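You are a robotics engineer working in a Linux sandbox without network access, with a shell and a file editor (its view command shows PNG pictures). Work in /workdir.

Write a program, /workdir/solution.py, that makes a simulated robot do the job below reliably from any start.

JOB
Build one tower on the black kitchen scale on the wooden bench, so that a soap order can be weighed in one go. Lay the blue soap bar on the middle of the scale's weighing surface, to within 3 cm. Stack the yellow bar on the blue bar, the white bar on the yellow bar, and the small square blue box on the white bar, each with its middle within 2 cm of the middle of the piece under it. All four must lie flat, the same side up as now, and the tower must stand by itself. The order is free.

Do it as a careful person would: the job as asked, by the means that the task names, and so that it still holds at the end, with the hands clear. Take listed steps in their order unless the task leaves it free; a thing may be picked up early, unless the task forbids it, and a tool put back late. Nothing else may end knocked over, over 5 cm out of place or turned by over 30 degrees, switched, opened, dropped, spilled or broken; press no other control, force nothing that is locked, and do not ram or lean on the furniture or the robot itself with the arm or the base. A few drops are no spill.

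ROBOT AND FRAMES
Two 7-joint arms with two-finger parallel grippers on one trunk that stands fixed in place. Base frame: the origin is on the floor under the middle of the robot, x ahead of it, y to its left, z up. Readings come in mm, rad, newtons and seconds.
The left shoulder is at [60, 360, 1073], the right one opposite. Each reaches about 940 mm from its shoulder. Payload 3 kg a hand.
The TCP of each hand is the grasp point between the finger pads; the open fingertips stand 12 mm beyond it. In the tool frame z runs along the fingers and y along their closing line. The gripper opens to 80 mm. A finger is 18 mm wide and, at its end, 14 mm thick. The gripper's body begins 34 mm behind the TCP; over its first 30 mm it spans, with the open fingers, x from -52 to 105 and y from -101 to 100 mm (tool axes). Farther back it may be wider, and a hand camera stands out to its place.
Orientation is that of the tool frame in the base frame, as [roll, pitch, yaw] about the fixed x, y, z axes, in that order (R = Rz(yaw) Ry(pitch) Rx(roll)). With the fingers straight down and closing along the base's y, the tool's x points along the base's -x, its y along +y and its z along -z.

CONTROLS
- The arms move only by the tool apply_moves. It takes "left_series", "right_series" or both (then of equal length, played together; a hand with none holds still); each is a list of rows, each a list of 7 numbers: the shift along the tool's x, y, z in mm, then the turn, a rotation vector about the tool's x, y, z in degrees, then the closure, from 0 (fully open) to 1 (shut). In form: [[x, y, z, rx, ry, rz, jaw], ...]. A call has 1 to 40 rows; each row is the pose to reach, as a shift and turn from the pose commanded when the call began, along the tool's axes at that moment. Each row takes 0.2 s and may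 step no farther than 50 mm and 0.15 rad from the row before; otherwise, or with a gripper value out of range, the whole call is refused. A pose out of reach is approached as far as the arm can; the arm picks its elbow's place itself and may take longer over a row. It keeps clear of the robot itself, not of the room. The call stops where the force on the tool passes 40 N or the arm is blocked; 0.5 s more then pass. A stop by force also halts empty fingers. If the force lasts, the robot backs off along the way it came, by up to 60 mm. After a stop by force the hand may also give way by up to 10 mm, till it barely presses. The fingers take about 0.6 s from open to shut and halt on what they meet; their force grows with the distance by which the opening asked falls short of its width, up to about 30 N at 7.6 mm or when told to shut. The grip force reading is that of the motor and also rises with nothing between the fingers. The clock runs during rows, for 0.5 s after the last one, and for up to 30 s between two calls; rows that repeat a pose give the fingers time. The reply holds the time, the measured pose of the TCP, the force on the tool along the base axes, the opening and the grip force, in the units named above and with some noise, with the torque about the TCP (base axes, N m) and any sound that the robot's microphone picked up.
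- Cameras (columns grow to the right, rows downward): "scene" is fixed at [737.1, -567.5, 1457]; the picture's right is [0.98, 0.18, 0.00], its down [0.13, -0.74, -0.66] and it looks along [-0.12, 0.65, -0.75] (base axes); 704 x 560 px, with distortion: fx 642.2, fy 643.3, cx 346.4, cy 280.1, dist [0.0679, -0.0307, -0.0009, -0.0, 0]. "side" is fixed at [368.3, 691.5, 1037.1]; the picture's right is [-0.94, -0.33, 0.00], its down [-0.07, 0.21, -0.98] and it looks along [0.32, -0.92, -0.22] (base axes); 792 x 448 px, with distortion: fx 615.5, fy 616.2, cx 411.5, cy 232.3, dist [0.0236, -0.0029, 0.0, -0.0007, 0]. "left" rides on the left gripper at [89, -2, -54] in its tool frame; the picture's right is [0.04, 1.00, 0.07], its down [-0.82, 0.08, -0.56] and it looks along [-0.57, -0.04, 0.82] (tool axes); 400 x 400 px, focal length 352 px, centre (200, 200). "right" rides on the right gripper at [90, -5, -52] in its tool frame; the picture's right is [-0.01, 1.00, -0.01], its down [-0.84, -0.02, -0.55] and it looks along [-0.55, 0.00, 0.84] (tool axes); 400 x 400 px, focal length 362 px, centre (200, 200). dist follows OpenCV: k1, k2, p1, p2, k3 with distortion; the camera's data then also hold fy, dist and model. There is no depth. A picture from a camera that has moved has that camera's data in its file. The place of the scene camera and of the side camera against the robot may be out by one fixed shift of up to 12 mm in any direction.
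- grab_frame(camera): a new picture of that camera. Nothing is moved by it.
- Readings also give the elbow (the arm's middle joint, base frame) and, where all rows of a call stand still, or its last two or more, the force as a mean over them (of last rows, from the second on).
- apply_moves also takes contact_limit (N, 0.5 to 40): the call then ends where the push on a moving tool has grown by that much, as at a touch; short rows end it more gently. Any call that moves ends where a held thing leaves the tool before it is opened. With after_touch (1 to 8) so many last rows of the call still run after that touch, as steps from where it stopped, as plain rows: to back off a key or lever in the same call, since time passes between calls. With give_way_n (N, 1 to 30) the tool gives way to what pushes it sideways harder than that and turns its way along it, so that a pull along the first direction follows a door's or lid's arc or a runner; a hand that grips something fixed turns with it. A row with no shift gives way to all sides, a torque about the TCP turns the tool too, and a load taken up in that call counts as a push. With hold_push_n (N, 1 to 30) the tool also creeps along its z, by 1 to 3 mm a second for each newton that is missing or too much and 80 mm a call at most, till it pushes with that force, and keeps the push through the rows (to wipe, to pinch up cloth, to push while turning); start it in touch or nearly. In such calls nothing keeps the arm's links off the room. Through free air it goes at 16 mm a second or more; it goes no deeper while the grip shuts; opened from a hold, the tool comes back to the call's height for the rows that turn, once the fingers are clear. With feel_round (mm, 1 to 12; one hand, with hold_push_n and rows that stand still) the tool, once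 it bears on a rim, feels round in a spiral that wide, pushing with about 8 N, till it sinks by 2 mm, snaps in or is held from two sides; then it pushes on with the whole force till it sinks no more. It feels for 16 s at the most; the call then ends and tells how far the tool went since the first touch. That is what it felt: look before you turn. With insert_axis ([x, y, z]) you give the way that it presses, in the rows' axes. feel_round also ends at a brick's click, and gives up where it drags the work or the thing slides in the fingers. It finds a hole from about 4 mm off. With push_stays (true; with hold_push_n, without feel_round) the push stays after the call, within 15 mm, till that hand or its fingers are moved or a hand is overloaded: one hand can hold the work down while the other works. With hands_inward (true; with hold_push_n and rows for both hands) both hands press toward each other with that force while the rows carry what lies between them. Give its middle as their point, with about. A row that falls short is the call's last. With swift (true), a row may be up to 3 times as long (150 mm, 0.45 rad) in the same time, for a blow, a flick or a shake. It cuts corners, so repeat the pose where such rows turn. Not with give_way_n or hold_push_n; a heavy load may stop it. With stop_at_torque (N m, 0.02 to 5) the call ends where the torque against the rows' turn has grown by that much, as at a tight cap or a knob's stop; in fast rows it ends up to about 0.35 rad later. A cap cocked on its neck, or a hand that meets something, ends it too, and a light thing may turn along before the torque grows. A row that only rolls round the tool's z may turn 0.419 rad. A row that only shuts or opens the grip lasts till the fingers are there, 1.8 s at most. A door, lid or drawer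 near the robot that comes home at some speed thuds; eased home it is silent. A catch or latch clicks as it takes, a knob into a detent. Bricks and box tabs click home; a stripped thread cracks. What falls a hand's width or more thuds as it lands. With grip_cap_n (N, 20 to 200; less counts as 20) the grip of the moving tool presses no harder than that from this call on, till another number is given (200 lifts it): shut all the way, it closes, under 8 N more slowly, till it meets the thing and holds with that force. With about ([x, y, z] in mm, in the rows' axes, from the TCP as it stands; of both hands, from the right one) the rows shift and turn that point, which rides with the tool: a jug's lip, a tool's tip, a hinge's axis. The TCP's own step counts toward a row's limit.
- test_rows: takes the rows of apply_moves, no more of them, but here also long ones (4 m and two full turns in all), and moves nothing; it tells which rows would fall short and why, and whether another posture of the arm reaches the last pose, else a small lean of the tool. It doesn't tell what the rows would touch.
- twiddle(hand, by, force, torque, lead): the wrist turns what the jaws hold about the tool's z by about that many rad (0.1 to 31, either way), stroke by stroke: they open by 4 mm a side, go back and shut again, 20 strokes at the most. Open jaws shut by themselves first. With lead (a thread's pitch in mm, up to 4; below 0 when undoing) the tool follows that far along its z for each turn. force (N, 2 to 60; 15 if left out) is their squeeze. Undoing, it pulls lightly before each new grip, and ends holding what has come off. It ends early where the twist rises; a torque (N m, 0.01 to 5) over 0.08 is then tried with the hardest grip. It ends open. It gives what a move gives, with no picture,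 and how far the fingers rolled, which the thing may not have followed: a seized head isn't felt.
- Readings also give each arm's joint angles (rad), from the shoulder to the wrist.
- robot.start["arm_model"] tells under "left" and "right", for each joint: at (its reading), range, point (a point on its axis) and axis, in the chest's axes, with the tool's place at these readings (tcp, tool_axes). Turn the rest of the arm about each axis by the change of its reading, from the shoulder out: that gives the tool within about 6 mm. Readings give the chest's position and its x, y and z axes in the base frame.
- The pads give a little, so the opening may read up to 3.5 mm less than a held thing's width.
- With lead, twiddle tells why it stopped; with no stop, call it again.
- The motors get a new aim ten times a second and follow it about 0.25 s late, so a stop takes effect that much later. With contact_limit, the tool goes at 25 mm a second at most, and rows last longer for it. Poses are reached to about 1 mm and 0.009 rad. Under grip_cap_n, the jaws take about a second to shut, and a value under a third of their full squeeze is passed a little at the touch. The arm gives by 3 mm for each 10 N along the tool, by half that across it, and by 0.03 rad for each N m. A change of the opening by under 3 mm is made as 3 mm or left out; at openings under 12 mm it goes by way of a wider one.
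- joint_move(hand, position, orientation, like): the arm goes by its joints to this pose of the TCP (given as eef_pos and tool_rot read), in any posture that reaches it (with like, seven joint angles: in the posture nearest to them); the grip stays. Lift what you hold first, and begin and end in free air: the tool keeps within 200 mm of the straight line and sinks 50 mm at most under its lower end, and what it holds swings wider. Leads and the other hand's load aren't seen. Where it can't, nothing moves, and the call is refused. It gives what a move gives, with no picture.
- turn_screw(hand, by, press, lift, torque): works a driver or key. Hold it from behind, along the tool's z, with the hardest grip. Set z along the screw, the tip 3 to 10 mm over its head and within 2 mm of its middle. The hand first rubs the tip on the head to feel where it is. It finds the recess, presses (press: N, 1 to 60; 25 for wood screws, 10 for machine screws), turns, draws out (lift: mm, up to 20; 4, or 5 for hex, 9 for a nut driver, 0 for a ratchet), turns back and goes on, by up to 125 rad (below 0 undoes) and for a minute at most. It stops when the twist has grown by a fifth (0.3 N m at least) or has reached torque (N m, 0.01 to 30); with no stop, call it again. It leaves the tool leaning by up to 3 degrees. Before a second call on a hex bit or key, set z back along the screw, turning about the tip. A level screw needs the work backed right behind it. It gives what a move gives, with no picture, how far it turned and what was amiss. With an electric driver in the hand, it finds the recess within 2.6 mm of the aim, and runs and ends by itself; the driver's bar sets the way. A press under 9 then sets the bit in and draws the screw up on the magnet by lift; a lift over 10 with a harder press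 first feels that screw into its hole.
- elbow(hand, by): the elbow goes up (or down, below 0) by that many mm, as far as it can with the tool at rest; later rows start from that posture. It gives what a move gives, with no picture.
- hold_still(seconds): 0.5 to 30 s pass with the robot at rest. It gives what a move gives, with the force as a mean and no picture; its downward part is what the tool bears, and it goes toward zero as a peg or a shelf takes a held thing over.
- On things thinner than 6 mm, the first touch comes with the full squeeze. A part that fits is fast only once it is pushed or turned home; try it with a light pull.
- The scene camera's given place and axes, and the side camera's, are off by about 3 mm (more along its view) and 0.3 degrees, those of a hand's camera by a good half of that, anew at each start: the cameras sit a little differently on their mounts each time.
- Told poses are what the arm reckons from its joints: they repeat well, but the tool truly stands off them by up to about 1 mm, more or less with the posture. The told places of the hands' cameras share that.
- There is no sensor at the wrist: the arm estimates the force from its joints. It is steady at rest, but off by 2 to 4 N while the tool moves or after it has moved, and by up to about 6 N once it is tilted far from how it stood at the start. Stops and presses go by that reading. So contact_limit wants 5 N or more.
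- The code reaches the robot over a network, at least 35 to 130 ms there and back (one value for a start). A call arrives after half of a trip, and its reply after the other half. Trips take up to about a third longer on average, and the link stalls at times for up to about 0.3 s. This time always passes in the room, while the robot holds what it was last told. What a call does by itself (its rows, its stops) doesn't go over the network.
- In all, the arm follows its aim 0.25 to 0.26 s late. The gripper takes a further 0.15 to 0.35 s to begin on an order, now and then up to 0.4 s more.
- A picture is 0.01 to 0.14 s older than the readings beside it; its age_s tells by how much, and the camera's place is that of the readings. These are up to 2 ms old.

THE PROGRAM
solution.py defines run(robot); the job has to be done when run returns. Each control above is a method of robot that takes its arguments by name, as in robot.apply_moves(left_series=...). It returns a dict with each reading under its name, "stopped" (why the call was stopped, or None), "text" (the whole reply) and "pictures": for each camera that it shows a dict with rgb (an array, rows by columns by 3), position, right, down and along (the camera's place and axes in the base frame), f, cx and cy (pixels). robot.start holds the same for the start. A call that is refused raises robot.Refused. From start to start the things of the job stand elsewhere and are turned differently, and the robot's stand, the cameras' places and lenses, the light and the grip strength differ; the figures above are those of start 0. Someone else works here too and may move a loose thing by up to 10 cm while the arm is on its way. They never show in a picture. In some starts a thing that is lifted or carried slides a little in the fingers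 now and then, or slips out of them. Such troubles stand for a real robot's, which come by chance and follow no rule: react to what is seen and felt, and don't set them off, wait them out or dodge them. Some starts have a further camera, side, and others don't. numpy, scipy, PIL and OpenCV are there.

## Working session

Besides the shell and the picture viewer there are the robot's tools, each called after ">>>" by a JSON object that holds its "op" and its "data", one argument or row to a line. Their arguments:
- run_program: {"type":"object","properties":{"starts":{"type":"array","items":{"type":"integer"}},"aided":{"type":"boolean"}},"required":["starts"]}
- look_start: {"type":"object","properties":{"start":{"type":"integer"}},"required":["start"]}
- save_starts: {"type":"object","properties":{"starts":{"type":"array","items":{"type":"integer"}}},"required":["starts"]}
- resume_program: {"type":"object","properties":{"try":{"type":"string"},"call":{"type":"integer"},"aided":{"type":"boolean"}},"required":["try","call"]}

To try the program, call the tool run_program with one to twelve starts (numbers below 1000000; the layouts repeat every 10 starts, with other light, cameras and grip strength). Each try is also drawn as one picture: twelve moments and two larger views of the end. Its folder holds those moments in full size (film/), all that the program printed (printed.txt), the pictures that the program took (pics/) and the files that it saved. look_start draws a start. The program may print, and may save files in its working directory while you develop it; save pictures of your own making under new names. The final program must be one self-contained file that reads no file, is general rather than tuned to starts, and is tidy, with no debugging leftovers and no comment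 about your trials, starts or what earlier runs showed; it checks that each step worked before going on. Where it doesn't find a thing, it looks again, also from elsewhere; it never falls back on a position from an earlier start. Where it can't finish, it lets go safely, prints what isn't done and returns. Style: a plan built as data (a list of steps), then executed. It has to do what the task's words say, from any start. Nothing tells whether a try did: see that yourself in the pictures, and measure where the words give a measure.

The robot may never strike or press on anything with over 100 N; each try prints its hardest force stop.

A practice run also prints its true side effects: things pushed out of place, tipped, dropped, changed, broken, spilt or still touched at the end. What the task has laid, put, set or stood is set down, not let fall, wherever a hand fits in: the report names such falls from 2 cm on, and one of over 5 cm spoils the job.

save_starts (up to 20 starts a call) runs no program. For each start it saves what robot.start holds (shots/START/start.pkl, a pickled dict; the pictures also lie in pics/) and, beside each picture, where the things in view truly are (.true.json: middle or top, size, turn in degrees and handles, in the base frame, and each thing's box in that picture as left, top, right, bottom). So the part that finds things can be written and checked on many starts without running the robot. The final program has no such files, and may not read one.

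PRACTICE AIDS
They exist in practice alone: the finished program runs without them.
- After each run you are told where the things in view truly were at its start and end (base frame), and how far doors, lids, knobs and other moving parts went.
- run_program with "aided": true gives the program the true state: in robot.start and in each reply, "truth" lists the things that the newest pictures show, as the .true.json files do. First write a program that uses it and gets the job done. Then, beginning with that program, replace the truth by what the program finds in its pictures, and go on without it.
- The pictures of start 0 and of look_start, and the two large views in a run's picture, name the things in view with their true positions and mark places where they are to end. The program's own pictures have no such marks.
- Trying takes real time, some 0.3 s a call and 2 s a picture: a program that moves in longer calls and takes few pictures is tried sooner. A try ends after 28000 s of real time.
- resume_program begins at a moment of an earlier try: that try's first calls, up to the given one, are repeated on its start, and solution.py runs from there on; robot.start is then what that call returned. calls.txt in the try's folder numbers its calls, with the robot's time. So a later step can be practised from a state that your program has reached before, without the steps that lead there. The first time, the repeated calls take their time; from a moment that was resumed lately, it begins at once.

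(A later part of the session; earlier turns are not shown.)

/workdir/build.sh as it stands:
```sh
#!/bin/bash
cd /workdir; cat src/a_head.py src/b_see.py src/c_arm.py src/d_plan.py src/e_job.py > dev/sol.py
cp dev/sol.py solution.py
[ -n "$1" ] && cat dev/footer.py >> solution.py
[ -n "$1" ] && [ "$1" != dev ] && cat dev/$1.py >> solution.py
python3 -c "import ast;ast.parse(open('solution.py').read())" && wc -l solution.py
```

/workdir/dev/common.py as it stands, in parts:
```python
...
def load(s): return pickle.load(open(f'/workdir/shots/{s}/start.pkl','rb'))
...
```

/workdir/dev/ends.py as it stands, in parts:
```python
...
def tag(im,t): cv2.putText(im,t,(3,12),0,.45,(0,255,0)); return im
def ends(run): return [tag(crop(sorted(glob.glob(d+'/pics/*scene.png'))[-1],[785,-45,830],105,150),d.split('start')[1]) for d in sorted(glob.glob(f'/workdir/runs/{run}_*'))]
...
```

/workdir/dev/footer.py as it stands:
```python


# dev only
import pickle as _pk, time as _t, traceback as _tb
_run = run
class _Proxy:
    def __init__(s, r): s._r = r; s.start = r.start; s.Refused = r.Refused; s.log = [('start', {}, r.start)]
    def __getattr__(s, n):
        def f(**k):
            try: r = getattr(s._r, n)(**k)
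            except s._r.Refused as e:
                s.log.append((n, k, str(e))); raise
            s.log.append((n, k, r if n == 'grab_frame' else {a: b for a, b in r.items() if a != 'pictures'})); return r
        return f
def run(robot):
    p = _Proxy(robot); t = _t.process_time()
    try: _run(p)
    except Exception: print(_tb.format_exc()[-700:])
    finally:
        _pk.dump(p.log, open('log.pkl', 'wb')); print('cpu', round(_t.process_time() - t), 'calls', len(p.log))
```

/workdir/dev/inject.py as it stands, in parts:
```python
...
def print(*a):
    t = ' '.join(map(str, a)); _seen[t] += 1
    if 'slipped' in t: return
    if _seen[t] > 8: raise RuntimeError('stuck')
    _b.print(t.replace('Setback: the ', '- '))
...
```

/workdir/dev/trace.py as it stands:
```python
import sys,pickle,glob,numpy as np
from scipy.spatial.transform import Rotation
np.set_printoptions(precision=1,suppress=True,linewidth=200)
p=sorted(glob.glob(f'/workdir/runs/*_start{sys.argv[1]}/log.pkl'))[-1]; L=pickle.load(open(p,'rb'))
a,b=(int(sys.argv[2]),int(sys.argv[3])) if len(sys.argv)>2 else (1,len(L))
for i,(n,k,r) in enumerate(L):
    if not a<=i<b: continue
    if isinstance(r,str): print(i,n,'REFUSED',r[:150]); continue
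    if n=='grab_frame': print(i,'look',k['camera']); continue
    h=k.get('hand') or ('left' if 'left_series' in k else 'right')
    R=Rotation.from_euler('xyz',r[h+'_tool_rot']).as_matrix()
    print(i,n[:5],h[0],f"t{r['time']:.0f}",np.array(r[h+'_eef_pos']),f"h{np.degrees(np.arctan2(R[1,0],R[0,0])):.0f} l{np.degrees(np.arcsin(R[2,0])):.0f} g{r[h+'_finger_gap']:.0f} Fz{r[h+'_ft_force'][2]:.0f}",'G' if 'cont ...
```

>>> {"op": "run_program", "data": {
  "starts": [7102,7108,7115,7133,7147,7159],
  "aided": true
}}

```text
start 7102: the program ran to its end; ended at 535 s after 313 calls; force stops 0; side effects: none; picture: runs/027_start7102/film.png
truly, at the start (base frame, mm): laundry soap bar middle [603.0, -227.0, 761.0], turned -178.0 degrees; kitchen scale pan top [774.0, -71.0, 761.0], turned -88.0 degrees; laundry soap bar middle [712.0, 121.0, 761.0], turned -178.0 degrees; laundry soap bar middle [871.0, -220.0, 761.0], turned -148.0 degrees; laundry blue box middle [606.0, 194.0, 753.0], turned -154.0 degrees; kitchen scale tare button middle [671.0, -129.0, 762.0], slid to -0.0 (shut 0.0, open 2.0); kitchen scale middle [756.0, -71.0, 752.0], turned -88.0 degrees
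truly, at the end (base frame, mm): laundry soap bar middle [776.0, -69.0, 779.0], turned -178.0 degrees; kitchen scale pan top [774.0, -71.0, 761.0], turned -88.0 degrees; laundry soap bar middle [774.0, -70.0, 815.0], turned -178.0 degrees; laundry soap bar middle [773.0, -68.0, 851.0], turned -179.0 degrees; laundry blue box middle [773.0, -68.0, 879.0], turned 91.0 degrees; kitchen scale tare button middle [671.0, -129.0, 762.0], slid to -0.0 (shut 0.0, open 2.0)
truly, parts that move: kitchen scale tare button slides from 0 (shut) to 2 (open) mm: -0 at the start, -0 to -0 on the way, -0 at the end
- veto.
DROP yellow [755. -11. 840.] 120 []
DROP white [ 801. -114.  876.] 184 [(838, -212, 770, 90)]
- white bar is not where it was expected.
- white bar had the wrong side up.
DROP box [710.  29. 908.] 257 []
DROP box [771. -67. 907.] 280 []
TILTS [0, 0, 0, 0]
The blue bar lies 1 mm from its place on the kitchen scale.
The yellow bar lies 2 mm from its place on the blue bar.
The white bar lies 1 mm from its place on the yellow bar.
The blue box lies 1 mm from its place on the white bar.
cpu 26 calls 314

start 7108: the program ran to its end; ended at 918 s after 491 calls; force stops 1, the hardest at 40 N; side effects: packet was dropped, not set down; picture: runs/027_start7108/film.png
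truly, at the start (base frame, mm): laundry soap bar middle [768.0, -198.0, 759.0], turned -177.0 degrees; kitchen scale pan top [791.0, 20.0, 759.0], turned -87.0 degrees; laundry soap bar middle [644.0, 193.0, 759.0], turned -177.0 degrees; laundry soap bar middle [886.0, -151.0, 759.0], turned -147.0 degrees; laundry blue box middle [574.0, 290.0, 751.0], turned -91.0 degrees; kitchen scale tare button middle [690.0, -40.0, 760.0], slid to -0.0 (shut 0.0, open 2.0); kitchen scale middle [773.0, 20.0, 750.0], turned -87.0 degrees
truly, at the end (base frame, mm): laundry soap bar middle [791.0, 17.0, 777.0], turned -175.0 degrees; kitchen scale pan top [791.0, 20.0, 759.0], turned -87.0 degrees; laundry soap bar middle [791.0, 19.0, 813.0], turned -177.0 degrees; laundry soap bar middle [789.0, 19.0, 849.0], turned -177.0 degrees; laundry blue box middle [789.0, 18.0, 877.0], turned 93.0 degrees
truly, parts that move: kitchen scale tare button slides from 0 (shut) to 2 (open) mm: -0 at the start, -0 to -0 on the way, -0 at the end; laundry light switch turns from -8 (shut) to 8 (open) degrees: 8 at the start, 8 to 8 on the way, 8 at the end
- veto.
DROP yellow [777.  33. 838.] 81 []
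DROP white [828. -48. 874.] 125 []
drag white [851. -98. 760.]
- white bar had to be moved aside first.
DROP box [788.  19. 906.] 192 [(758, 82, 769, 180)]
- blue box is not where it was expected.
- blue box is not where it was expected.
- blue box had the wrong side up.
- blue box had the wrong side up.
DROP box [789.  18. 906.] 318 [(774, 75, 769, 180)]
- blue box had the wrong side up.
- blue box had the wrong side up.
DROP box [784.  77. 905.] 402 [(760, 178, 751, 180)]
- blue box had the wrong side up.
- blue box had the wrong side up.
TILTS [0, 0, 0, 0]
The blue bar lies 1 mm from its place on the kitchen scale.
The yellow bar lies 1 mm from its place on the blue bar.
The white bar lies 1 mm from its place on the yellow bar.
The blue box lies 1 mm from its place on the white bar.
cpu 56 calls 492

start 7115: the program ran to its end; ended at 557 s after 301 calls; force stops 0; side effects: packet was dropped, not set down; picture: runs/027_start7115/film.png
truly, at the start (base frame, mm): laundry soap bar middle [684.0, -254.0, 768.0], turned -179.0 degrees; kitchen scale pan top [800.0, -45.0, 768.0], turned -89.0 degrees; laundry soap bar middle [685.0, 148.0, 768.0], turned -179.0 degrees; laundry soap bar middle [848.0, -238.0, 768.0], turned -149.0 degrees; laundry blue box middle [668.0, 236.0, 760.0], turned 78.0 degrees; kitchen scale middle [782.0, -45.0, 759.0], turned -89.0 degrees; kitchen scale tare button middle [697.0, -101.0, 769.0], slid to -0.0 (shut 0.0, open 2.0)
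truly, at the end (base frame, mm): laundry soap bar middle [803.0, -50.0, 786.0], turned -177.0 degrees; kitchen scale pan top [800.0, -45.0, 768.0], turned -89.0 degrees; laundry soap bar middle [801.0, -51.0, 822.0], turned -177.0 degrees; laundry soap bar middle [800.0, -52.0, 858.0], turned -177.0 degrees; laundry blue box middle [796.0, -55.0, 886.0], turned -177.0 degrees
truly, parts that move: kitchen scale tare button slides from 0 (shut) to 2 (open) mm: -0 at the start, -0 to -0 on the way, -0 at the end; laundry light switch turns from -8 (shut) to 8 (open) degrees: 8 at the start, 8 to 8 on the way, 8 at the end
- veto.
DROP yellow [788. -33. 847.] 101 []
DROP white [802. -70. 882.] 145 []
drag white [ 827. -173.  768.]
- white bar had to be moved aside first.
DROP box [706. 153. 913.] 211 []
DROP box [764.  18. 914.] 234 []
DROP box [774. -38. 914.] 262 []
- blue box is not where it was expected.
TILTS [0, 0, 0, 0]
The blue bar lies 2 mm from its place on the kitchen scale.
The yellow bar lies 2 mm from its place on the blue bar.
The white bar lies 2 mm from its place on the yellow bar.
The blue box lies 2 mm from its place on the white bar.
cpu 40 calls 302

start 7133: the program ran to its end; ended at 666 s after 370 calls; force stops 0; side effects: none; picture: runs/027_start7133/film.png
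truly, at the start (base frame, mm): laundry soap bar middle [654.0, -164.0, 769.0], turned -176.0 degrees; kitchen scale pan top [810.0, 8.0, 769.0], turned -86.0 degrees; laundry soap bar middle [660.0, 177.0, 769.0], turned -176.0 degrees; laundry soap bar middle [864.0, -151.0, 769.0], turned -146.0 degrees; laundry blue box middle [582.0, 329.0, 761.0], turned 123.0 degrees; kitchen scale tare button middle [711.0, -55.0, 770.0], slid to -0.0 (shut 0.0, open 2.0); kitchen scale middle [792.0, 6.0, 760.0], turned -86.0 degrees
truly, at the end (base frame, mm): laundry soap bar middle [810.0, 10.0, 787.0], turned -175.0 degrees; kitchen scale pan top [810.0, 8.0, 769.0], turned -86.0 degrees; laundry soap bar middle [809.0, 8.0, 823.0], turned -176.0 degrees; laundry soap bar middle [807.0, 6.0, 859.0], turned -176.0 degrees; laundry blue box middle [807.0, 8.0, 887.0], turned -176.0 degrees
truly, parts that move: kitchen scale tare button slides from 0 (shut) to 2 (open) mm: -0 at the start, -0 to -0 on the way, -0 at the end
- veto.
DROP yellow [809.  10. 847.] 81 [(778, 80, 796, 90)]
- yellow bar had the wrong side up.
DROP white [808.   6. 882.] 152 [(839, -70, 796, 90)]
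- white bar is not where it was expected.
Setback: nothing was felt under the piece.
- white bar is not where it was expected.
- white bar had the wrong side up.
DROP box [796.  25. 917.] 315 []
DROP box [794.  20. 916.] 337 []
TILTS [0, 0, 0, 0]
The blue bar lies 3 mm from its place on the kitchen scale.
The yellow bar lies 3 mm from its place on the blue bar.
The white bar lies 3 mm from its place on the yellow bar.
The blue box lies 2 mm from its place on the white bar.
cpu 42 calls 371

start 7147: the program ran to its end; ended at 704 s after 368 calls; force stops 0; side effects: packet was dropped, not set down; picture: runs/027_start7147/film.png
truly, at the start (base frame, mm): laundry soap bar middle [569.0, -178.0, 773.0], turned -179.0 degrees; kitchen scale pan top [760.0, -26.0, 773.0], turned -89.0 degrees; laundry soap bar middle [619.0, 151.0, 773.0], turned -179.0 degrees; laundry soap bar middle [824.0, -218.0, 773.0], turned -149.0 degrees; laundry blue box middle [647.0, 233.0, 765.0], turned 93.0 degrees; kitchen scale tare button middle [658.0, -83.0, 774.0], slid to -0.0 (shut 0.0, open 2.0); kitchen scale middle [742.0, -26.0, 764.0], turned -89.0 degrees
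truly, at the end (base frame, mm): laundry soap bar middle [761.0, -25.0, 791.0], turned -178.0 degrees; kitchen scale pan top [760.0, -26.0, 773.0], turned -89.0 degrees; laundry soap bar middle [761.0, -24.0, 827.0], turned -179.0 degrees; laundry soap bar middle [760.0, -24.0, 863.0], turned -179.0 degrees; laundry blue box middle [760.0, -23.0, 891.0], turned 91.0 degrees; kitchen scale tare button middle [658.0, -83.0, 774.0], slid to -0.0 (shut 0.0, open 2.0)
truly, parts that move: kitchen scale tare button slides from 0 (shut) to 2 (open) mm: -0 at the start, -0 to -0 on the way, -0 at the end; laundry light switch turns from -8 (shut) to 8 (open) degrees: 8 at the start, 8 to 8 on the way, 8 at the end
- veto.
DROP yellow [716.  35. 852.] 81 []
DROP white [785. -94. 888.] 125 []
DROP box [732.  45. 920.] 169 [(724, 84, 777, 90)]
- blue box had the wrong side up.
DROP box [726.  48. 919.] 225 []
DROP box [750.  -1. 919.] 252 [(739, 71, 777, 154)]
- blue box is not where it was expected.
- blue box had the wrong side up.
- blue box had the wrong side up.
TILTS [0, 0, 0, 0]
The blue bar lies 1 mm from its place on the kitchen scale.
The yellow bar lies 1 mm from its place on the blue bar.
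The white bar lies 1 mm from its place on the yellow bar.
The blue box lies 1 mm from its place on the white bar.
cpu 52 calls 369

start 7159: the program ran to its end; ended at 692 s after 380 calls; force stops 0; side effects: packet was dropped, not set down; picture: runs/027_start7159/film.png
truly, at the start (base frame, mm): laundry soap bar middle [572.0, -152.0, 773.0], turned -179.0 degrees; kitchen scale pan top [761.0, -22.0, 773.0], turned -89.0 degrees; laundry soap bar middle [640.0, 156.0, 773.0], turned -179.0 degrees; laundry soap bar middle [828.0, -178.0, 773.0], turned -149.0 degrees; laundry blue box middle [561.0, 278.0, 765.0], turned 144.0 degrees; kitchen scale tare button middle [658.0, -79.0, 774.0], slid to -0.0 (shut 0.0, open 2.0); kitchen scale middle [743.0, -22.0, 764.0], turned -89.0 degrees
truly, at the end (base frame, mm): laundry soap bar middle [764.0, -24.0, 791.0], turned -179.0 degrees; kitchen scale pan top [761.0, -22.0, 773.0], turned -89.0 degrees; laundry soap bar middle [764.0, -25.0, 827.0], turned -179.0 degrees; laundry soap bar middle [763.0, -28.0, 863.0], turned -179.0 degrees; laundry blue box middle [763.0, -29.0, 891.0], turned -179.0 degrees
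truly, parts that move: kitchen scale tare button slides from 0 (shut) to 2 (open) mm: -0 at the start, -0 to -0 on the way, -0 at the end
- veto.
DROP yellow [718.  39. 850.] 81 [(705, 80, 783, 27)]
DROP white [764. -28. 886.] 125 [(791, -84, 800, 90)]
- white bar had the wrong side up.
- white bar had the wrong side up.
DROP box [720.  34. 919.] 268 [(696, 98, 777, 90)]
- blue box had the wrong side up.
DROP box [746.   3. 919.] 320 []
DROP box [756. -14. 918.] 347 []
TILTS [0, 0, 0, 0]
The blue bar lies 2 mm from its place on the kitchen scale.
The yellow bar lies 2 mm from its place on the blue bar.
The white bar lies 2 mm from its place on the yellow bar.
The blue box lies 2 mm from its place on the white bar.
cpu 44 calls 381
```

```bash
cd /workdir/dev && python3 trace.py 7133 160 250 | grep -v joint | cut -c1-150 | head -60; python3 - <<'E'
import pickle
L=pickle.load(open('/workdir/runs/027_start7133/log.pkl','rb')); last=None
for i,(n,k,r) in enumerate(L[150:300],150):
    T=r.get('truth',[]); T=T['things'] if isinstance(T,dict) else T
    b=[(*map(int,t['centre']),int(t['tilt'])) for t in T if 'soap' in t['name']]
    if b and b!=last: print(i,b); last=b
E
```

```text
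161 look scene
163 apply r t294 [772.3 -64.1 954.9] h0 l20 g0 Fz0   
164 look right
165 apply r t297 [ 450.  -392.1 1021.1] h0 l0 g0 Fz0   
167 look scene
169 apply r t307 [770.8 -66.  957.8] h0 l20 g0 Fz-0   
170 look right
171 apply r t310 [ 448.6 -389.3 1021.2] h-0 l0 g0 Fz-1   
173 look scene
175 apply l t315 [ 449.3  391.6 1021.8] h7 l0 g80 Fz1   
176 apply l t319 [735.5  -0.7 983.6] h5 l25 g80 Fz2   
177 look left
178 apply l t321 [782.9   8.  881.7] h5 l25 g80 Fz1   
179 look left
180 apply l t322 [786.5   8.3 872.8] h6 l25 g80 Fz1   
181 apply l t325 [808.1   8.8 827.4] h6 l25 g80 Fz3 G  
182 apply l t327 [808.3   9.1 827.8] h6 l25 g55 Fz5   
183 apply l t328 [807.8   9.4 848.1] h6 l25 g55 Fz-0   
184 apply l t331 [699.7 168.2 848.3] h4 l25 g55 Fz0   
185 apply l t332 [699.9 168.5 847.8] h4 l25 g55 Fz-0   
186 apply l t337 [700.6 168.7 780.4] h4 l25 g55 Fz-1 G  
187 apply l t339 [699.8 169.3 774. ] h4 l25 g55 Fz-0 G  stopped in row 8 (left hand): the force on the tool changed 
188 apply l t340 [700.5 169.3 773.9] h4 l25 g55 Fz2 G  stopped in row 3 (left hand): the force on the tool changed 
189 apply l t342 [700.5 169.3 773.8] h4 l25 g80 Fz2   
190 apply l t344 [653.6 165.8 873.2] h4 l25 g80 Fz1   
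191 look left
192 apply l t346 [ 449.8  392.6 1021.4] h4 l0 g80 Fz-0   
194 look scene
196 apply r t354 [770.6 -65.5 957.6] h0 l20 g0 Fz-1   
197 look right
198 apply r t357 [ 450.5 -391.  1022.2] h0 l-0 g0 Fz-1   
200 look scene
202 apply r t364 [ 449.3 -391.4 1022. ] h-7 l0 g49 Fz-0   
203 apply r t368 [782.3 -83.7 960.4] h17 l20 g49 Fz-0   
204 look right
205 apply r t369 [817.5 -73.6 857.7] h17 l20 g49 Fz1   
206 look right
207 apply r t370 [816.1 -75.4 848.6] h17 l20 g49 Fz1   
208 apply r t373 [832.  -69.2 801.1] h17 l20 g49 Fz2 G  
209 apply r t375 [831.9 -68.6 801.1] h17 l20 g36 Fz1   
210 apply r t376 [832.1 -69.9 874.8] h17 l20 g36 Fz-2   
211 apply r t379 [ 727.5 -205.6  875.5] h17 l16 g36 Fz-3   
212 apply r t379 [ 726.7 -205.2  875.9] h17 l15 g36 Fz-2   
213 apply r t385 [ 727.4 -206.5  807.9] h17 l15 g36 Fz-1 G  
214 apply r t388 [ 726.8 -206.1  790.9] h17 l15 g36 Fz-1 G  
215 apply r t390 [ 726.9 -205.7  875. ] h17 l15 g36 Fz-3   
216 apply r t392 [831.9 -68.3 876.5] h17 l20 g36 Fz-1   
217 apply r t393 [832.9 -70.3 875.6] h17 l20 g36 Fz-1   
218 apply r t398 [832.9 -69.9 808.6] h17 l20 g36 Fz-0 G  
219 apply r t400 [832.5 -68.7 801.4] h17 l20 g36 Fz0 G  stopped in row 9 (right hand): the force on the tool changed
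220 apply r t402 [832.6 -68.9 801.1] h17 l20 g36 Fz0 G  stopped in row 5 (right hand): the force on the tool changed
221 apply r t403 [832.7 -69.  801. ] h17 l20 g56 Fz1   
222 apply r t406 [796.4 -80.8 903.9] h17 l20 g56 Fz-0   
223 apply r t409 [ 449.3 -389.5 1022. ] h17 l0 g56 Fz-0   
225 look scene
227 apply r t418 [ 770.4 -100.4  956.1] h-0 l20 g56 Fz1   
228 look right
229 apply r t422 [ 450.6 -391.9 1021.9] h-0 l0 g56 Fz0   
231 look scene
232 look scene
150 [(810, 12, 787, 0), (809, 12, 823, 0), (839, -70, 796, 90)]
182 [(810, 10, 787, 0), (809, 9, 823, 0), (839, -70, 796, 90)]
183 [(810, 10, 787, 0), (808, 9, 843, 0), (839, -70, 796, 90)]
184 [(810, 10, 787, 0), (700, 168, 843, 0), (839, -70, 796, 90)]
185 [(810, 10, 787, 0), (701, 169, 843, 0), (839, -70, 796, 90)]
186 [(810, 10, 787, 0), (701, 169, 775, 0), (839, -70, 796, 90)]
187 [(810, 10, 787, 0), (700, 169, 769, 0), (839, -70, 796, 90)]
188 [(810, 10, 787, 0), (701, 169, 769, 0), (839, -70, 796, 90)]
209 [(810, 10, 787, 0), (701, 169, 769, 0), (839, -66, 796, 90)]
210 [(810, 10, 787, 0), (701, 169, 769, 0), (839, -68, 870, 90)]
211 [(810, 10, 787, 0), (701, 169, 769, 0), (735, -208, 872, 50)]
212 [(810, 10, 787, 0), (701, 169, 769, 0), (734, -208, 872, 51)]
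213 [(810, 10, 787, 0), (701, 169, 769, 0), (734, -209, 804, 50)]
214 [(810, 10, 787, 0), (701, 169, 769, 0), (734, -208, 787, 50)]
215 [(810, 10, 787, 0), (701, 169, 769, 0), (734, -208, 871, 50)]
216 [(810, 10, 787, 0), (701, 169, 769, 0), (838, -66, 871, 90)]
217 [(810, 10, 787, 0), (701, 169, 769, 0), (839, -68, 871, 90)]
218 [(810, 10, 787, 0), (701, 169, 769, 0), (839, -68, 804, 90)]
219 [(810, 10, 787, 0), (701, 169, 769, 0), (839, -67, 797, 90)]
220 [(810, 10, 787, 0), (701, 169, 769, 0), (839, -67, 796, 90)]
241 [(810, 10, 787, 0), (701, 169, 769, 0), (838, -64, 796, 90)]
242 [(810, 10, 787, 0), (701, 169, 769, 0), (838, -64, 854, 90)]
243 [(810, 10, 787, 0), (701, 169, 769, 0), (728, -220, 859, 52)]
244 [(810, 10, 787, 0), (701, 169, 769, 0), (728, -220, 858, 52)]
245 [(810, 10, 787, 0), (701, 169, 769, 0), (728, -220, 790, 52)]
246 [(810, 10, 787, 0), (701, 169, 769, 0), (728, -220, 783, 52)]
247 [(810, 10, 787, 0), (701, 169, 769, 0), (728, -219, 783, 51)]
248 [(810, 10, 787, 0), (701, 169, 769, 0), (727, -215, 783, 43)]
249 [(810, 10, 787, 0), (701, 169, 769, 0), (725, -200, 769, 0)]
267 [(810, 10, 787, 0), (701, 167, 769, 0), (725, -200, 769, 0)]
268 [(810, 10, 787, 0), (700, 168, 843, 0), (725, -200, 769, 0)]
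269 [(810, 10, 787, 0), (808, 9, 845, 0), (725, -200, 769, 0)]
270 [(810, 10, 787, 0), (809, 8, 845, 1), (725, -200, 769, 0)]
271 [(810, 10, 787, 0), (808, 9, 830, 0), (725, -200, 769, 0)]
272 [(810, 10, 787, 0), (809, 9, 823, 0), (725, -200, 769, 0)]
273 [(810, 10, 787, 0), (809, 8, 823, 0), (725, -200, 769, 0)]
288 [(810, 10, 787, 0), (809, 8, 823, 0), (725, -198, 769, 0)]
289 [(810, 10, 787, 0), (809, 8, 823, 0), (724, -199, 879, 0)]
290 [(810, 10, 787, 0), (809, 8, 823, 0), (807, 6, 879, 0)]
291 [(810, 10, 787, 0), (809, 8, 823, 0), (807, 6, 879, 1)]
292 [(810, 10, 787, 0), (809, 8, 823, 0), (807, 6, 880, 0)]
293 [(810, 10, 787, 0), (809, 8, 823, 0), (807, 6, 865, 1)]
294 [(810, 10, 787, 0), (809, 8, 823, 0), (807, 6, 859, 0)]
```

```bash
cd /workdir && ./build.sh && cp -r src src_v6 && cp solution.py solution_v6_clean.py && md5sum solution.py && grep -nE "open\(|pickle|truth|dev only|imwrite" solution.py; awk 'length>120' solution.py
```

```text
1418 solution.py
db0c90dae6db601bd140d727f79c5234  solution.py
```

>>> {"op": "run_program", "data": {
  "starts": [40110,52871,6632,918273,77314,30995,450126,8847,160348,73529,215,590001]
}}

```text
start 40110: the program ran to its end; ended at 217 s after 125 calls; force stops 0; side effects: none; picture: runs/028_start40110/film.png
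truly, at the start (base frame, mm): laundry soap bar middle [729.0, -247.0, 768.0], turned -176.0 degrees; kitchen scale pan top [808.0, -29.0, 768.0], turned -86.0 degrees; laundry soap bar middle [629.0, 121.0, 768.0], turned -176.0 degrees; laundry soap bar middle [853.0, -227.0, 768.0], turned -146.0 degrees; laundry blue box middle [641.0, 218.0, 760.0], turned -149.0 degrees; kitchen scale middle [790.0, -30.0, 759.0], turned -86.0 degrees; kitchen scale tare button middle [708.0, -91.0, 769.0], slid to -0.0 (shut 0.0, open 2.0)
truly, at the end (base frame, mm): laundry soap bar middle [811.0, -26.0, 786.0], turned -176.0 degrees; kitchen scale pan top [808.0, -29.0, 768.0], turned -86.0 degrees; laundry soap bar middle [809.0, -25.0, 822.0], turned -176.0 degrees; laundry soap bar middle [809.0, -27.0, 858.0], turned -176.0 degrees; laundry blue box middle [805.0, -26.0, 886.0], turned -176.0 degrees
truly, parts that move: kitchen scale tare button slides from 0 (shut) to 2 (open) mm: -0 at the start, -0 to -0 on the way, -0 at the end; laundry light switch turns from -8 (shut) to 8 (open) degrees: 8 at the start, 8 to 8 on the way, 8 at the end
Setback: the white bar is not where it was expected.
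Setback: the white bar is not where it was expected.
The blue bar lies 2 mm from its place on the kitchen scale.
The yellow bar lies 2 mm from its place on the blue bar.
The white bar lies 4 mm from its place on the yellow bar.
The blue box lies 4 mm from its place on the white bar.

start 52871: the program ran to its end; ended at 205 s after 125 calls; force stops 0; side effects: none; picture: runs/028_start52871/film.png
truly, at the start (base frame, mm): laundry soap bar middle [636.0, -212.0, 776.0], turned 178.0 degrees; kitchen scale pan top [785.0, -50.0, 776.0], turned -92.0 degrees; laundry soap bar middle [678.0, 147.0, 776.0], turned 178.0 degrees; laundry soap bar middle [794.0, -240.0, 776.0], turned -152.0 degrees; laundry blue box middle [583.0, 231.0, 768.0], turned 125.0 degrees; kitchen scale tare button middle [679.0, -101.0, 777.0], slid to -0.0 (shut 0.0, open 2.0); kitchen scale middle [767.0, -49.0, 767.0], turned -92.0 degrees
truly, at the end (base frame, mm): laundry soap bar middle [786.0, -48.0, 794.0], turned 178.0 degrees; kitchen scale pan top [785.0, -50.0, 776.0], turned -92.0 degrees; laundry soap bar middle [786.0, -47.0, 830.0], turned 178.0 degrees; laundry soap bar middle [784.0, -49.0, 866.0], turned 179.0 degrees; laundry blue box middle [783.0, -50.0, 894.0], turned 89.0 degrees; kitchen scale tare button middle [679.0, -101.0, 777.0], slid to -0.0 (shut 0.0, open 2.0)
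truly, parts that move: kitchen scale tare button slides from 0 (shut) to 2 (open) mm: -0 at the start, -0 to -0 on the way, -0 at the end
Setback: the blue box is not where it was expected.
Setback: the blue box is not where it was expected.
The blue bar lies 1 mm from its place on the kitchen scale.
The yellow bar lies 2 mm from its place on the blue bar.
The white bar lies 2 mm from its place on the yellow bar.
The blue box lies 4 mm from its place on the white bar.

start 6632: the program ran to its end; ended at 189 s after 109 calls; force stops 0; side effects: none; picture: runs/028_start6632/film.png
truly, at the start (base frame, mm): laundry soap bar middle [603.0, -227.0, 761.0], turned -178.0 degrees; kitchen scale pan top [774.0, -71.0, 761.0], turned -88.0 degrees; laundry soap bar middle [711.0, 121.0, 761.0], turned -178.0 degrees; laundry soap bar middle [871.0, -220.0, 761.0], turned -148.0 degrees; laundry blue box middle [606.0, 194.0, 753.0], turned -154.0 degrees; kitchen scale tare button middle [671.0, -128.0, 762.0], slid to -0.0 (shut 0.0, open 2.0); kitchen scale middle [756.0, -71.0, 752.0], turned -88.0 degrees
truly, at the end (base frame, mm): laundry soap bar middle [775.0, -71.0, 779.0], turned -178.0 degrees; kitchen scale pan top [774.0, -71.0, 761.0], turned -88.0 degrees; laundry soap bar middle [773.0, -71.0, 815.0], turned -179.0 degrees; laundry soap bar middle [775.0, -71.0, 851.0], turned -178.0 degrees; laundry blue box middle [772.0, -71.0, 879.0], turned -180.0 degrees; kitchen scale tare button middle [671.0, -128.0, 762.0], slid to -0.0 (shut 0.0, open 2.0)
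truly, parts that move: kitchen scale tare button slides from 0 (shut) to 2 (open) mm: -0 at the start, -0 to -0 on the way, -0 at the end
The blue bar lies 0 mm from its place on the kitchen scale.
The yellow bar lies 1 mm from its place on the blue bar.
The white bar lies 1 mm from its place on the yellow bar.
The blue box lies 1 mm from its place on the white bar.

start 918273: the program ran to its end; ended at 261 s after 149 calls; force stops 0; side effects: none; picture: runs/028_start918273/film.png
truly, at the start (base frame, mm): laundry soap bar middle [654.0, -164.0, 769.0], turned -176.0 degrees; kitchen scale pan top [810.0, 8.0, 769.0], turned -86.0 degrees; laundry soap bar middle [660.0, 177.0, 769.0], turned -176.0 degrees; laundry soap bar middle [864.0, -151.0, 769.0], turned -146.0 degrees; laundry blue box middle [582.0, 329.0, 761.0], turned 123.0 degrees; kitchen scale tare button middle [711.0, -55.0, 770.0], slid to -0.0 (shut 0.0, open 2.0); kitchen scale middle [792.0, 6.0, 760.0], turned -86.0 degrees
truly, at the end (base frame, mm): laundry soap bar middle [813.0, 9.0, 787.0], turned -176.0 degrees; kitchen scale pan top [810.0, 8.0, 769.0], turned -86.0 degrees; laundry soap bar middle [812.0, 8.0, 823.0], turned -176.0 degrees; laundry soap bar middle [811.0, 8.0, 859.0], turned -176.0 degrees; laundry blue box middle [812.0, 6.0, 887.0], turned 94.0 degrees
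truly, parts that move: kitchen scale tare button slides from 0 (shut) to 2 (open) mm: -0 at the start, -0 to -0 on the way, -0 at the end; laundry light switch turns from -8 (shut) to 8 (open) degrees: 8 at the start, 8 to 8 on the way, 8 at the end
Setback: the grip on the blue box failed.
The blue bar lies 0 mm from its place on the kitchen scale.
The yellow bar lies 1 mm from its place on the blue bar.
The white bar lies 1 mm from its place on the yellow bar.
The blue box lies 0 mm from its place on the white bar.

start 77314: the program ran to its end; ended at 186 s after 109 calls; force stops 0; side effects: none; picture: runs/028_start77314/film.png
truly, at the start (base frame, mm): laundry soap bar middle [709.0, -332.0, 770.0], turned 176.0 degrees; kitchen scale pan top [795.0, -139.0, 770.0], turned -94.0 degrees; laundry soap bar middle [659.0, 40.0, 770.0], turned 176.0 degrees; laundry soap bar middle [850.0, -297.0, 770.0], turned -154.0 degrees; laundry blue box middle [606.0, 123.0, 762.0], turned 174.0 degrees; kitchen scale tare button middle [687.0, -187.0, 771.0], slid to -0.0 (shut 0.0, open 2.0); kitchen scale middle [777.0, -138.0, 761.0], turned -94.0 degrees
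truly, at the end (base frame, mm): laundry soap bar middle [796.0, -141.0, 788.0], turned 176.0 degrees; kitchen scale pan top [795.0, -139.0, 770.0], turned -94.0 degrees; laundry soap bar middle [794.0, -145.0, 824.0], turned 176.0 degrees; laundry soap bar middle [794.0, -147.0, 860.0], turned 176.0 degrees; laundry blue box middle [794.0, -149.0, 888.0], turned 176.0 degrees; kitchen scale tare button middle [687.0, -187.0, 771.0], slid to -0.0 (shut 0.0, open 2.0)
truly, parts that move: kitchen scale tare button slides from 0 (shut) to 2 (open) mm: -0 at the start, -0 to -0 on the way, -0 at the end
The blue bar lies 3 mm from its place on the kitchen scale.
The yellow bar lies 2 mm from its place on the blue bar.
The white bar lies 2 mm from its place on the yellow bar.
The blue box lies 2 mm from its place on the white bar.

start 30995: the program ran to its end; ended at 187 s after 109 calls; force stops 0; side effects: none; picture: runs/028_start30995/film.png
truly, at the start (base frame, mm): laundry soap bar middle [684.0, -254.0, 768.0], turned -179.0 degrees; kitchen scale pan top [800.0, -45.0, 768.0], turned -89.0 degrees; laundry soap bar middle [685.0, 148.0, 768.0], turned -179.0 degrees; laundry soap bar middle [848.0, -238.0, 768.0], turned -149.0 degrees; laundry blue box middle [668.0, 236.0, 760.0], turned 78.0 degrees; kitchen scale tare button middle [697.0, -101.0, 769.0], slid to -0.0 (shut 0.0, open 2.0); kitchen scale middle [782.0, -45.0, 759.0], turned -89.0 degrees
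truly, at the end (base frame, mm): laundry soap bar middle [800.0, -45.0, 786.0], turned -179.0 degrees; kitchen scale pan top [800.0, -45.0, 768.0], turned -89.0 degrees; laundry soap bar middle [799.0, -45.0, 822.0], turned -179.0 degrees; laundry soap bar middle [798.0, -47.0, 858.0], turned -179.0 degrees; laundry blue box middle [797.0, -47.0, 886.0], turned 91.0 degrees
truly, parts that move: kitchen scale tare button slides from 0 (shut) to 2 (open) mm: -0 at the start, -0 to -0 on the way, -0 at the end; laundry light switch turns from -8 (shut) to 8 (open) degrees: 8 at the start, 8 to 8 on the way, 8 at the end
The blue bar lies 2 mm from its place on the kitchen scale.
The yellow bar lies 2 mm from its place on the blue bar.
The white bar lies 1 mm from its place on the yellow bar.
The blue box lies 2 mm from its place on the white bar.

start 450126: the program ran to its end; ended at 268 s after 149 calls; force stops 0; side effects: none; picture: runs/028_start450126/film.png
truly, at the start (base frame, mm): laundry soap bar middle [631.0, -278.0, 762.0], turned 177.0 degrees; kitchen scale pan top [761.0, -86.0, 762.0], turned -93.0 degrees; laundry soap bar middle [598.0, 84.0, 762.0], turned 177.0 degrees; laundry soap bar middle [811.0, -276.0, 762.0], turned -153.0 degrees; laundry blue box middle [581.0, 193.0, 754.0], turned -45.0 degrees; kitchen scale tare button middle [654.0, -135.0, 763.0], slid to -0.0 (shut 0.0, open 2.0); kitchen scale middle [743.0, -85.0, 753.0], turned -93.0 degrees
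truly, at the end (base frame, mm): laundry soap bar middle [764.0, -86.0, 780.0], turned 176.0 degrees; kitchen scale pan top [761.0, -86.0, 762.0], turned -93.0 degrees; laundry soap bar middle [761.0, -86.0, 816.0], turned 177.0 degrees; laundry soap bar middle [762.0, -87.0, 852.0], turned 177.0 degrees; laundry blue box middle [760.0, -87.0, 880.0], turned -93.0 degrees; kitchen scale tare button middle [654.0, -135.0, 763.0], slid to -0.0 (shut 0.0, open 2.0)
truly, parts that move: kitchen scale tare button slides from 0 (shut) to 2 (open) mm: -0 at the start, -0 to -0 on the way, -0 at the end; laundry light switch turns from -8 (shut) to 8 (open) degrees: 8 at the start, 8 to 8 on the way, 8 at the end
Setback: the piece slipped out of the fingers.
Setback: the piece slipped out of the fingers.
The blue bar lies 0 mm from its place on the kitchen scale.
The yellow bar lies 2 mm from its place on the blue bar.
The white bar lies 1 mm from its place on the yellow bar.
The blue box lies 2 mm from its place on the white bar.

start 8847: the program ran to its end; ended at 187 s after 109 calls; force stops 0; side effects: none; picture: runs/028_start8847/film.png
truly, at the start (base frame, mm): laundry soap bar middle [569.0, -178.0, 773.0], turned -179.0 degrees; kitchen scale pan top [760.0, -26.0, 773.0], turned -89.0 degrees; laundry soap bar middle [619.0, 151.0, 773.0], turned -179.0 degrees; laundry soap bar middle [824.0, -218.0, 773.0], turned -149.0 degrees; laundry blue box middle [647.0, 233.0, 765.0], turned 93.0 degrees; kitchen scale tare button middle [658.0, -83.0, 774.0], slid to -0.0 (shut 0.0, open 2.0); kitchen scale middle [742.0, -26.0, 764.0], turned -89.0 degrees
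truly, at the end (base frame, mm): laundry soap bar middle [762.0, -24.0, 791.0], turned -179.0 degrees; kitchen scale pan top [760.0, -26.0, 773.0], turned -89.0 degrees; laundry soap bar middle [759.0, -23.0, 827.0], turned -179.0 degrees; laundry soap bar middle [759.0, -23.0, 863.0], turned -179.0 degrees; laundry blue box middle [758.0, -22.0, 891.0], turned 91.0 degrees; kitchen scale tare button middle [658.0, -83.0, 774.0], slid to -0.0 (shut 0.0, open 2.0)
truly, parts that move: kitchen scale tare button slides from 0 (shut) to 2 (open) mm: -0 at the start, -0 to -0 on the way, -0 at the end
The blue bar lies 2 mm from its place on the kitchen scale.
The yellow bar lies 2 mm from its place on the blue bar.
The white bar lies 2 mm from its place on the yellow bar.
The blue box lies 1 mm from its place on the white bar.

start 160348: the program ran to its end; ended at 190 s after 109 calls; force stops 0; side effects: none; picture: runs/028_start160348/film.png
truly, at the start (base frame, mm): laundry soap bar middle [768.0, -198.0, 759.0], turned -177.0 degrees; kitchen scale pan top [791.0, 20.0, 759.0], turned -87.0 degrees; laundry soap bar middle [644.0, 193.0, 759.0], turned -177.0 degrees; laundry soap bar middle [886.0, -151.0, 759.0], turned -147.0 degrees; laundry blue box middle [574.0, 290.0, 751.0], turned -91.0 degrees; kitchen scale tare button middle [690.0, -40.0, 760.0], slid to -0.0 (shut 0.0, open 2.0); kitchen scale middle [773.0, 20.0, 750.0], turned -87.0 degrees
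truly, at the end (base frame, mm): laundry soap bar middle [791.0, 22.0, 777.0], turned -177.0 degrees; kitchen scale pan top [791.0, 20.0, 759.0], turned -87.0 degrees; laundry soap bar middle [791.0, 22.0, 813.0], turned -177.0 degrees; laundry soap bar middle [790.0, 23.0, 849.0], turned -177.0 degrees; laundry blue box middle [792.0, 24.0, 877.0], turned -87.0 degrees
truly, parts that move: kitchen scale tare button slides from 0 (shut) to 2 (open) mm: -0 at the start, -0 to -0 on the way, -0 at the end
The blue bar lies 2 mm from its place on the kitchen scale.
The yellow bar lies 1 mm from its place on the blue bar.
The white bar lies 1 mm from its place on the yellow bar.
The blue box lies 2 mm from its place on the white bar.

start 73529: the program ran to its end; ended at 204 s after 119 calls; force stops 0; side effects: none; picture: runs/028_start73529/film.png
truly, at the start (base frame, mm): laundry soap bar middle [572.0, -152.0, 773.0], turned -179.0 degrees; kitchen scale pan top [761.0, -22.0, 773.0], turned -89.0 degrees; laundry soap bar middle [640.0, 156.0, 773.0], turned -179.0 degrees; laundry soap bar middle [828.0, -178.0, 773.0], turned -149.0 degrees; laundry blue box middle [561.0, 278.0, 765.0], turned 144.0 degrees; kitchen scale tare button middle [658.0, -79.0, 774.0], slid to -0.0 (shut 0.0, open 2.0); kitchen scale middle [743.0, -22.0, 764.0], turned -89.0 degrees
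truly, at the end (base frame, mm): laundry soap bar middle [761.0, -20.0, 791.0], turned -179.0 degrees; kitchen scale pan top [761.0, -22.0, 773.0], turned -89.0 degrees; laundry soap bar middle [760.0, -19.0, 827.0], turned -178.0 degrees; laundry soap bar middle [760.0, -20.0, 863.0], turned -178.0 degrees; laundry blue box middle [759.0, -19.0, 891.0], turned 92.0 degrees
truly, parts that move: kitchen scale tare button slides from 0 (shut) to 2 (open) mm: -0 at the start, -0 to -0 on the way, -0 at the end
Setback: the yellow bar is not where it was expected.
The blue bar lies 1 mm from its place on the kitchen scale.
The yellow bar lies 0 mm from its place on the blue bar.
The white bar lies 1 mm from its place on the yellow bar.
The blue box lies 1 mm from its place on the white bar.

start 215: the program ran to its end; ended at 208 s after 124 calls; force stops 0; side effects: none; picture: runs/028_start215/film.png
truly, at the start (base frame, mm): laundry soap bar middle [684.0, -254.0, 768.0], turned -179.0 degrees; kitchen scale pan top [800.0, -45.0, 768.0], turned -89.0 degrees; laundry soap bar middle [685.0, 148.0, 768.0], turned -179.0 degrees; laundry soap bar middle [848.0, -238.0, 768.0], turned -149.0 degrees; laundry blue box middle [668.0, 236.0, 760.0], turned 78.0 degrees; kitchen scale tare button middle [697.0, -101.0, 769.0], slid to -0.0 (shut 0.0, open 2.0); kitchen scale middle [782.0, -45.0, 759.0], turned -89.0 degrees
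truly, at the end (base frame, mm): laundry soap bar middle [802.0, -45.0, 786.0], turned -179.0 degrees; kitchen scale pan top [800.0, -45.0, 768.0], turned -89.0 degrees; laundry soap bar middle [804.0, -45.0, 822.0], turned -179.0 degrees; laundry soap bar middle [800.0, -46.0, 858.0], turned -179.0 degrees; laundry blue box middle [802.0, -46.0, 886.0], turned 91.0 degrees
truly, parts that move: kitchen scale tare button slides from 0 (shut) to 2 (open) mm: -0 at the start, -0 to -0 on the way, -0 at the end
Setback: the blue bar is not where it was expected.
Setback: the blue bar is not where it was expected.
The blue bar lies 1 mm from its place on the kitchen scale.
The yellow bar lies 1 mm from its place on the blue bar.
The white bar lies 1 mm from its place on the yellow bar.
The blue box lies 1 mm from its place on the white bar.

start 590001: the program ran to its end; ended at 287 s after 169 calls; force stops 0; side effects: none; picture: runs/028_start590001/film.png
truly, at the start (base frame, mm): laundry soap bar middle [636.0, -212.0, 776.0], turned 178.0 degrees; kitchen scale pan top [785.0, -50.0, 776.0], turned -92.0 degrees; laundry soap bar middle [678.0, 147.0, 776.0], turned 178.0 degrees; laundry soap bar middle [794.0, -240.0, 776.0], turned -152.0 degrees; laundry blue box middle [583.0, 231.0, 768.0], turned 125.0 degrees; kitchen scale middle [767.0, -49.0, 767.0], turned -92.0 degrees; kitchen scale tare button middle [679.0, -101.0, 777.0], slid to -0.0 (shut 0.0, open 2.0)
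truly, at the end (base frame, mm): laundry soap bar middle [786.0, -48.0, 794.0], turned 177.0 degrees; kitchen scale pan top [785.0, -50.0, 776.0], turned -92.0 degrees; laundry soap bar middle [783.0, -48.0, 830.0], turned 177.0 degrees; laundry soap bar middle [785.0, -51.0, 866.0], turned 177.0 degrees; laundry blue box middle [782.0, -50.0, 894.0], turned 87.0 degrees; kitchen scale tare button middle [679.0, -101.0, 777.0], slid to -0.0 (shut 0.0, open 2.0)
truly, parts that move: kitchen scale tare button slides from 0 (shut) to 2 (open) mm: -0 at the start, -0 to -0 on the way, -0 at the end
Setback: the piece slipped out of the fingers.
Setback: the piece slipped out of the fingers.
Setback: the piece slipped out of the fingers.
The blue bar lies 1 mm from its place on the kitchen scale.
The yellow bar lies 3 mm from its place on the blue bar.
The white bar lies 0 mm from its place on the yellow bar.
The blue box lies 2 mm from its place on the white bar.
```

```bash
cd /workdir/dev && cat ends.py; sed -n 82,150p ../runs/028_start918273/calls.txt | tr '\n' ';'; ls ../runs/028_start918273/pics/*.png | xargs -n1 basename | tr '\n' ' '
```

```text
import glob,sys,json,cv2,numpy as np
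from common import project
def crop(p,at,r,size):
    c=json.load(open(p[:-4]+'.json')); c=c.get('camera',c) if isinstance(c.get('camera'),dict) else c
    c={k:np.array(v) for k,v in c.items()}; x,y=project(c,at).astype(int); im=cv2.copyMakeBorder(cv2.imread(p),300,300,300,300,0)
    return cv2.resize(im[y+300-r:y+300+r,x+300-r:x+300+r],(size,size),interpolation=cv2.INTER_AREA)
def tag(im,t): cv2.putText(im,t,(3,12),0,.45,(0,255,0)); return im
def ends(run): return [tag(crop(sorted(glob.glob(d+'/pics/*scene.png'))[-1],[785,-45,830],105,150),d.split('start')[1]) for d in sorted(glob.glob(f'/workdir/runs/{run}_*'))]
if __name__=='__main__':
    rows=[np.hstack(ends('020'))]; a=[]
    for s in (321,343,354,376,398):
        P=sorted(glob.glob(f'/workdir/runs/020_start{s}/pics/*scene.png')); k={321:6,398:8}.get(s,4)
        a+=[tag(crop(P[i],[740,-50,770],230,150),f'{s} {P[i].split("/")[-1][:3]}') for i in (k-1,k)]
    rows.append(np.hstack(a))
    rows.append(np.hstack([tag(cv2.resize(cv2.imread(f'/workdir/runs/020_start398/pics/{n}.png'),(300,300)),n) for n in('084_right','086_right','091_scene','094_right','102_right')]))
    cv2.imwrite('z.png',np.vstack(rows))
82 157.2 s joint_move;83 158.9 s apply_moves;84 161.5 s apply_moves;85 161.5 s grab_frame;86 162.9 s apply_moves;87 163.0 s grab_frame;88 163.7 s apply_moves;89 166.9 s apply_moves;90 168.9 s apply_moves;91 170.4 s apply_moves;92 173.4 s apply_moves;93 173.4 s grab_frame;94 174.2 s apply_moves;95 175.8 s apply_moves;96 178.0 s apply_moves;97 179.5 s apply_moves;98 181.0 s apply_moves;99 183.6 s apply_moves;100 183.6 s grab_frame;101 186.8 s apply_moves;102 188.1 s joint_move;103 188.2 s grab_frame;104 190.7 s joint_move;105 191.8 s apply_moves;106 195.4 s apply_moves;107 195.4 s grab_frame;108 196.8 s apply_moves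;109 196.8 s grab_frame;110 197.6 s apply_moves;111 200.8 s apply_moves;112 202.8 s apply_moves;113 205.0 s apply_moves;114 207.3 s apply_moves;115 207.4 s grab_frame;116 208.2 s apply_moves;117 209.8 s apply_moves;118 212.3 s apply_moves;119 213.8 s apply_moves;120 215.3 s apply_moves;121 218.0 s apply_moves;122 218.0 s grab_frame;123 221.2 s apply_moves;124 222.2 s joint_move;125 222.3 s grab_frame;126 224.6 s joint_move;127 226.1 s apply_moves;128 227.9 s apply_moves;129 227.9 s grab_frame;130 229.3 s apply_moves;131 229.4 s grab_frame;132 230.2 s apply_moves;133 233.3 s apply_moves;134 235.7 s apply_moves;135 238.2 s apply_moves;136 242.9 s apply_moves;137 242.9 s grab_frame;138 243.7 s apply_moves;139 245.3 s apply_moves;140 247.3 s apply_moves;141 248.8 s apply_moves;142 250.5 s apply_moves;143 253.1 s apply_moves;144 253.1 s grab_frame;145 257.0 s apply_moves;146 259.1 s joint_move;147 259.1 s grab_frame;148 260.8 s hold_still;149 260.9 s grab_frame;000_left.png 000_right.png 000_scene.png 000_side.png 007_scene.png 011_left.png 018_right.png 025_left.png 027_left.png 037_scene.png 038_scene.png 042_left.png 049_right.png 053_scene.png 058_right.png 060_right.png 070_scene.png 073_left.png 080_right.png 083_right.png 090_scene.png 098_right.png 102_scene.png 106_left.png 108_left.png 116_scene.png 124_left.png 127_scene.png 131_right.png 133_right.png 140_scene.png 147_right.png 151_scene.png 155_left.png 157_left.png 164_scene.png 171_left.png 175_scene.png 177_scene.png 
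```

```bash
cd /workdir/dev && python3 - <<'E'
from ends import *
e=ends('028'); top=np.hstack(e)
D='/workdir/runs/028_start918273/pics/'
sc=cv2.resize(cv2.imread(D+'038_scene.png'),(900,600))
h=[tag(cv2.resize(cv2.imread(D+n+'.png'),(300,300)),n) for n in('011_left','018_right','049_right','058_right','060_right','073_left')]
cv2.imwrite('z.png',np.vstack([top,np.hstack([sc,np.vstack([np.hstack(h[:3]),np.hstack(h[3:])])])]))
E
```

```text
(no output)
```

View /workdir/dev/z.png

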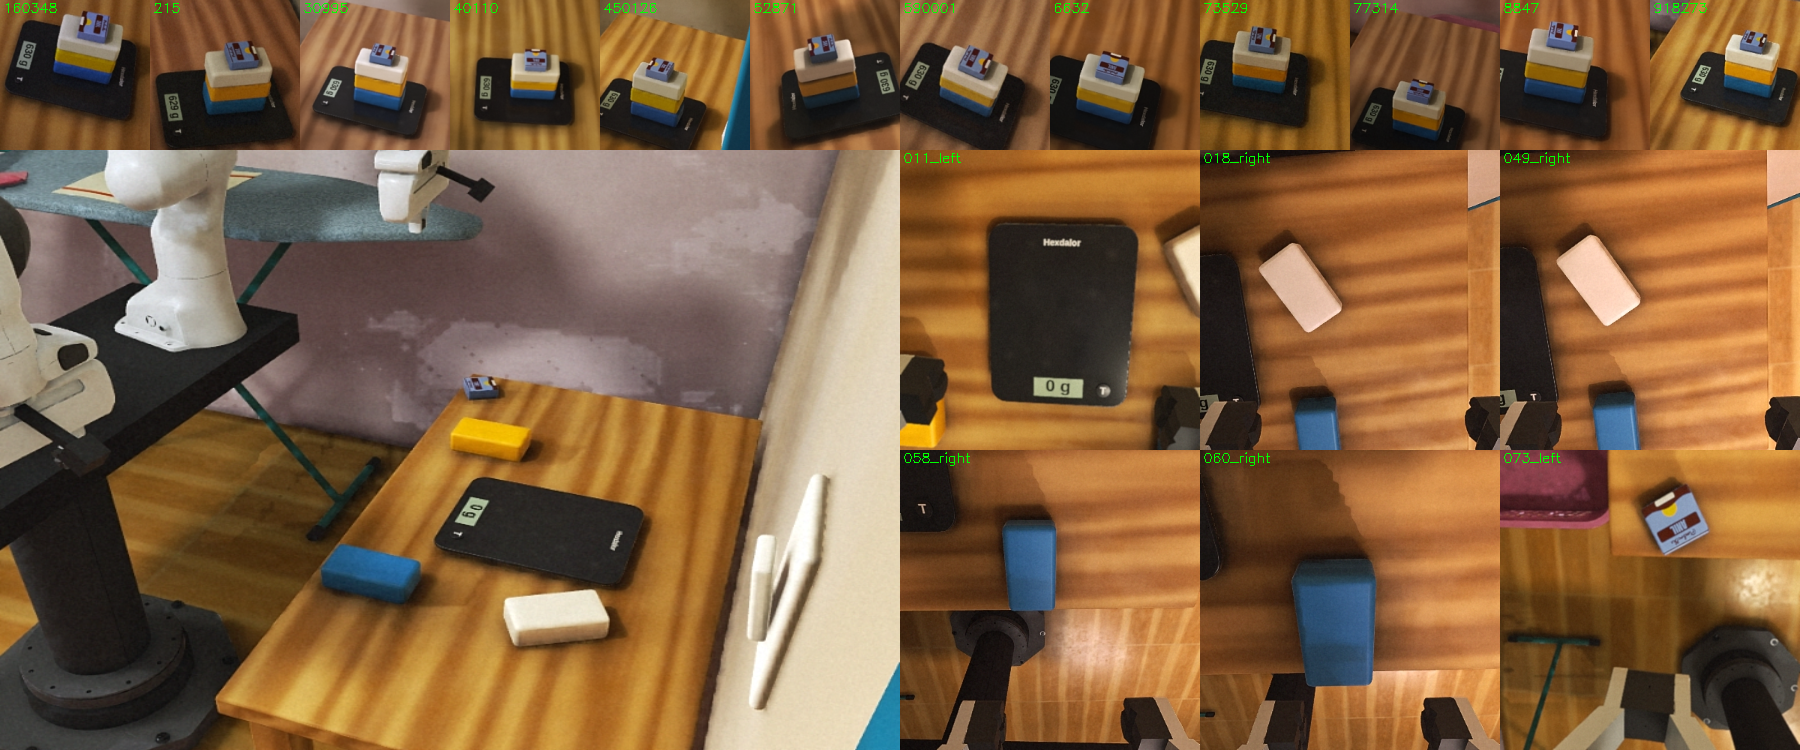

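```bash
cd /workdir && ./build.sh dev
```

```text
1438 solution.py
```

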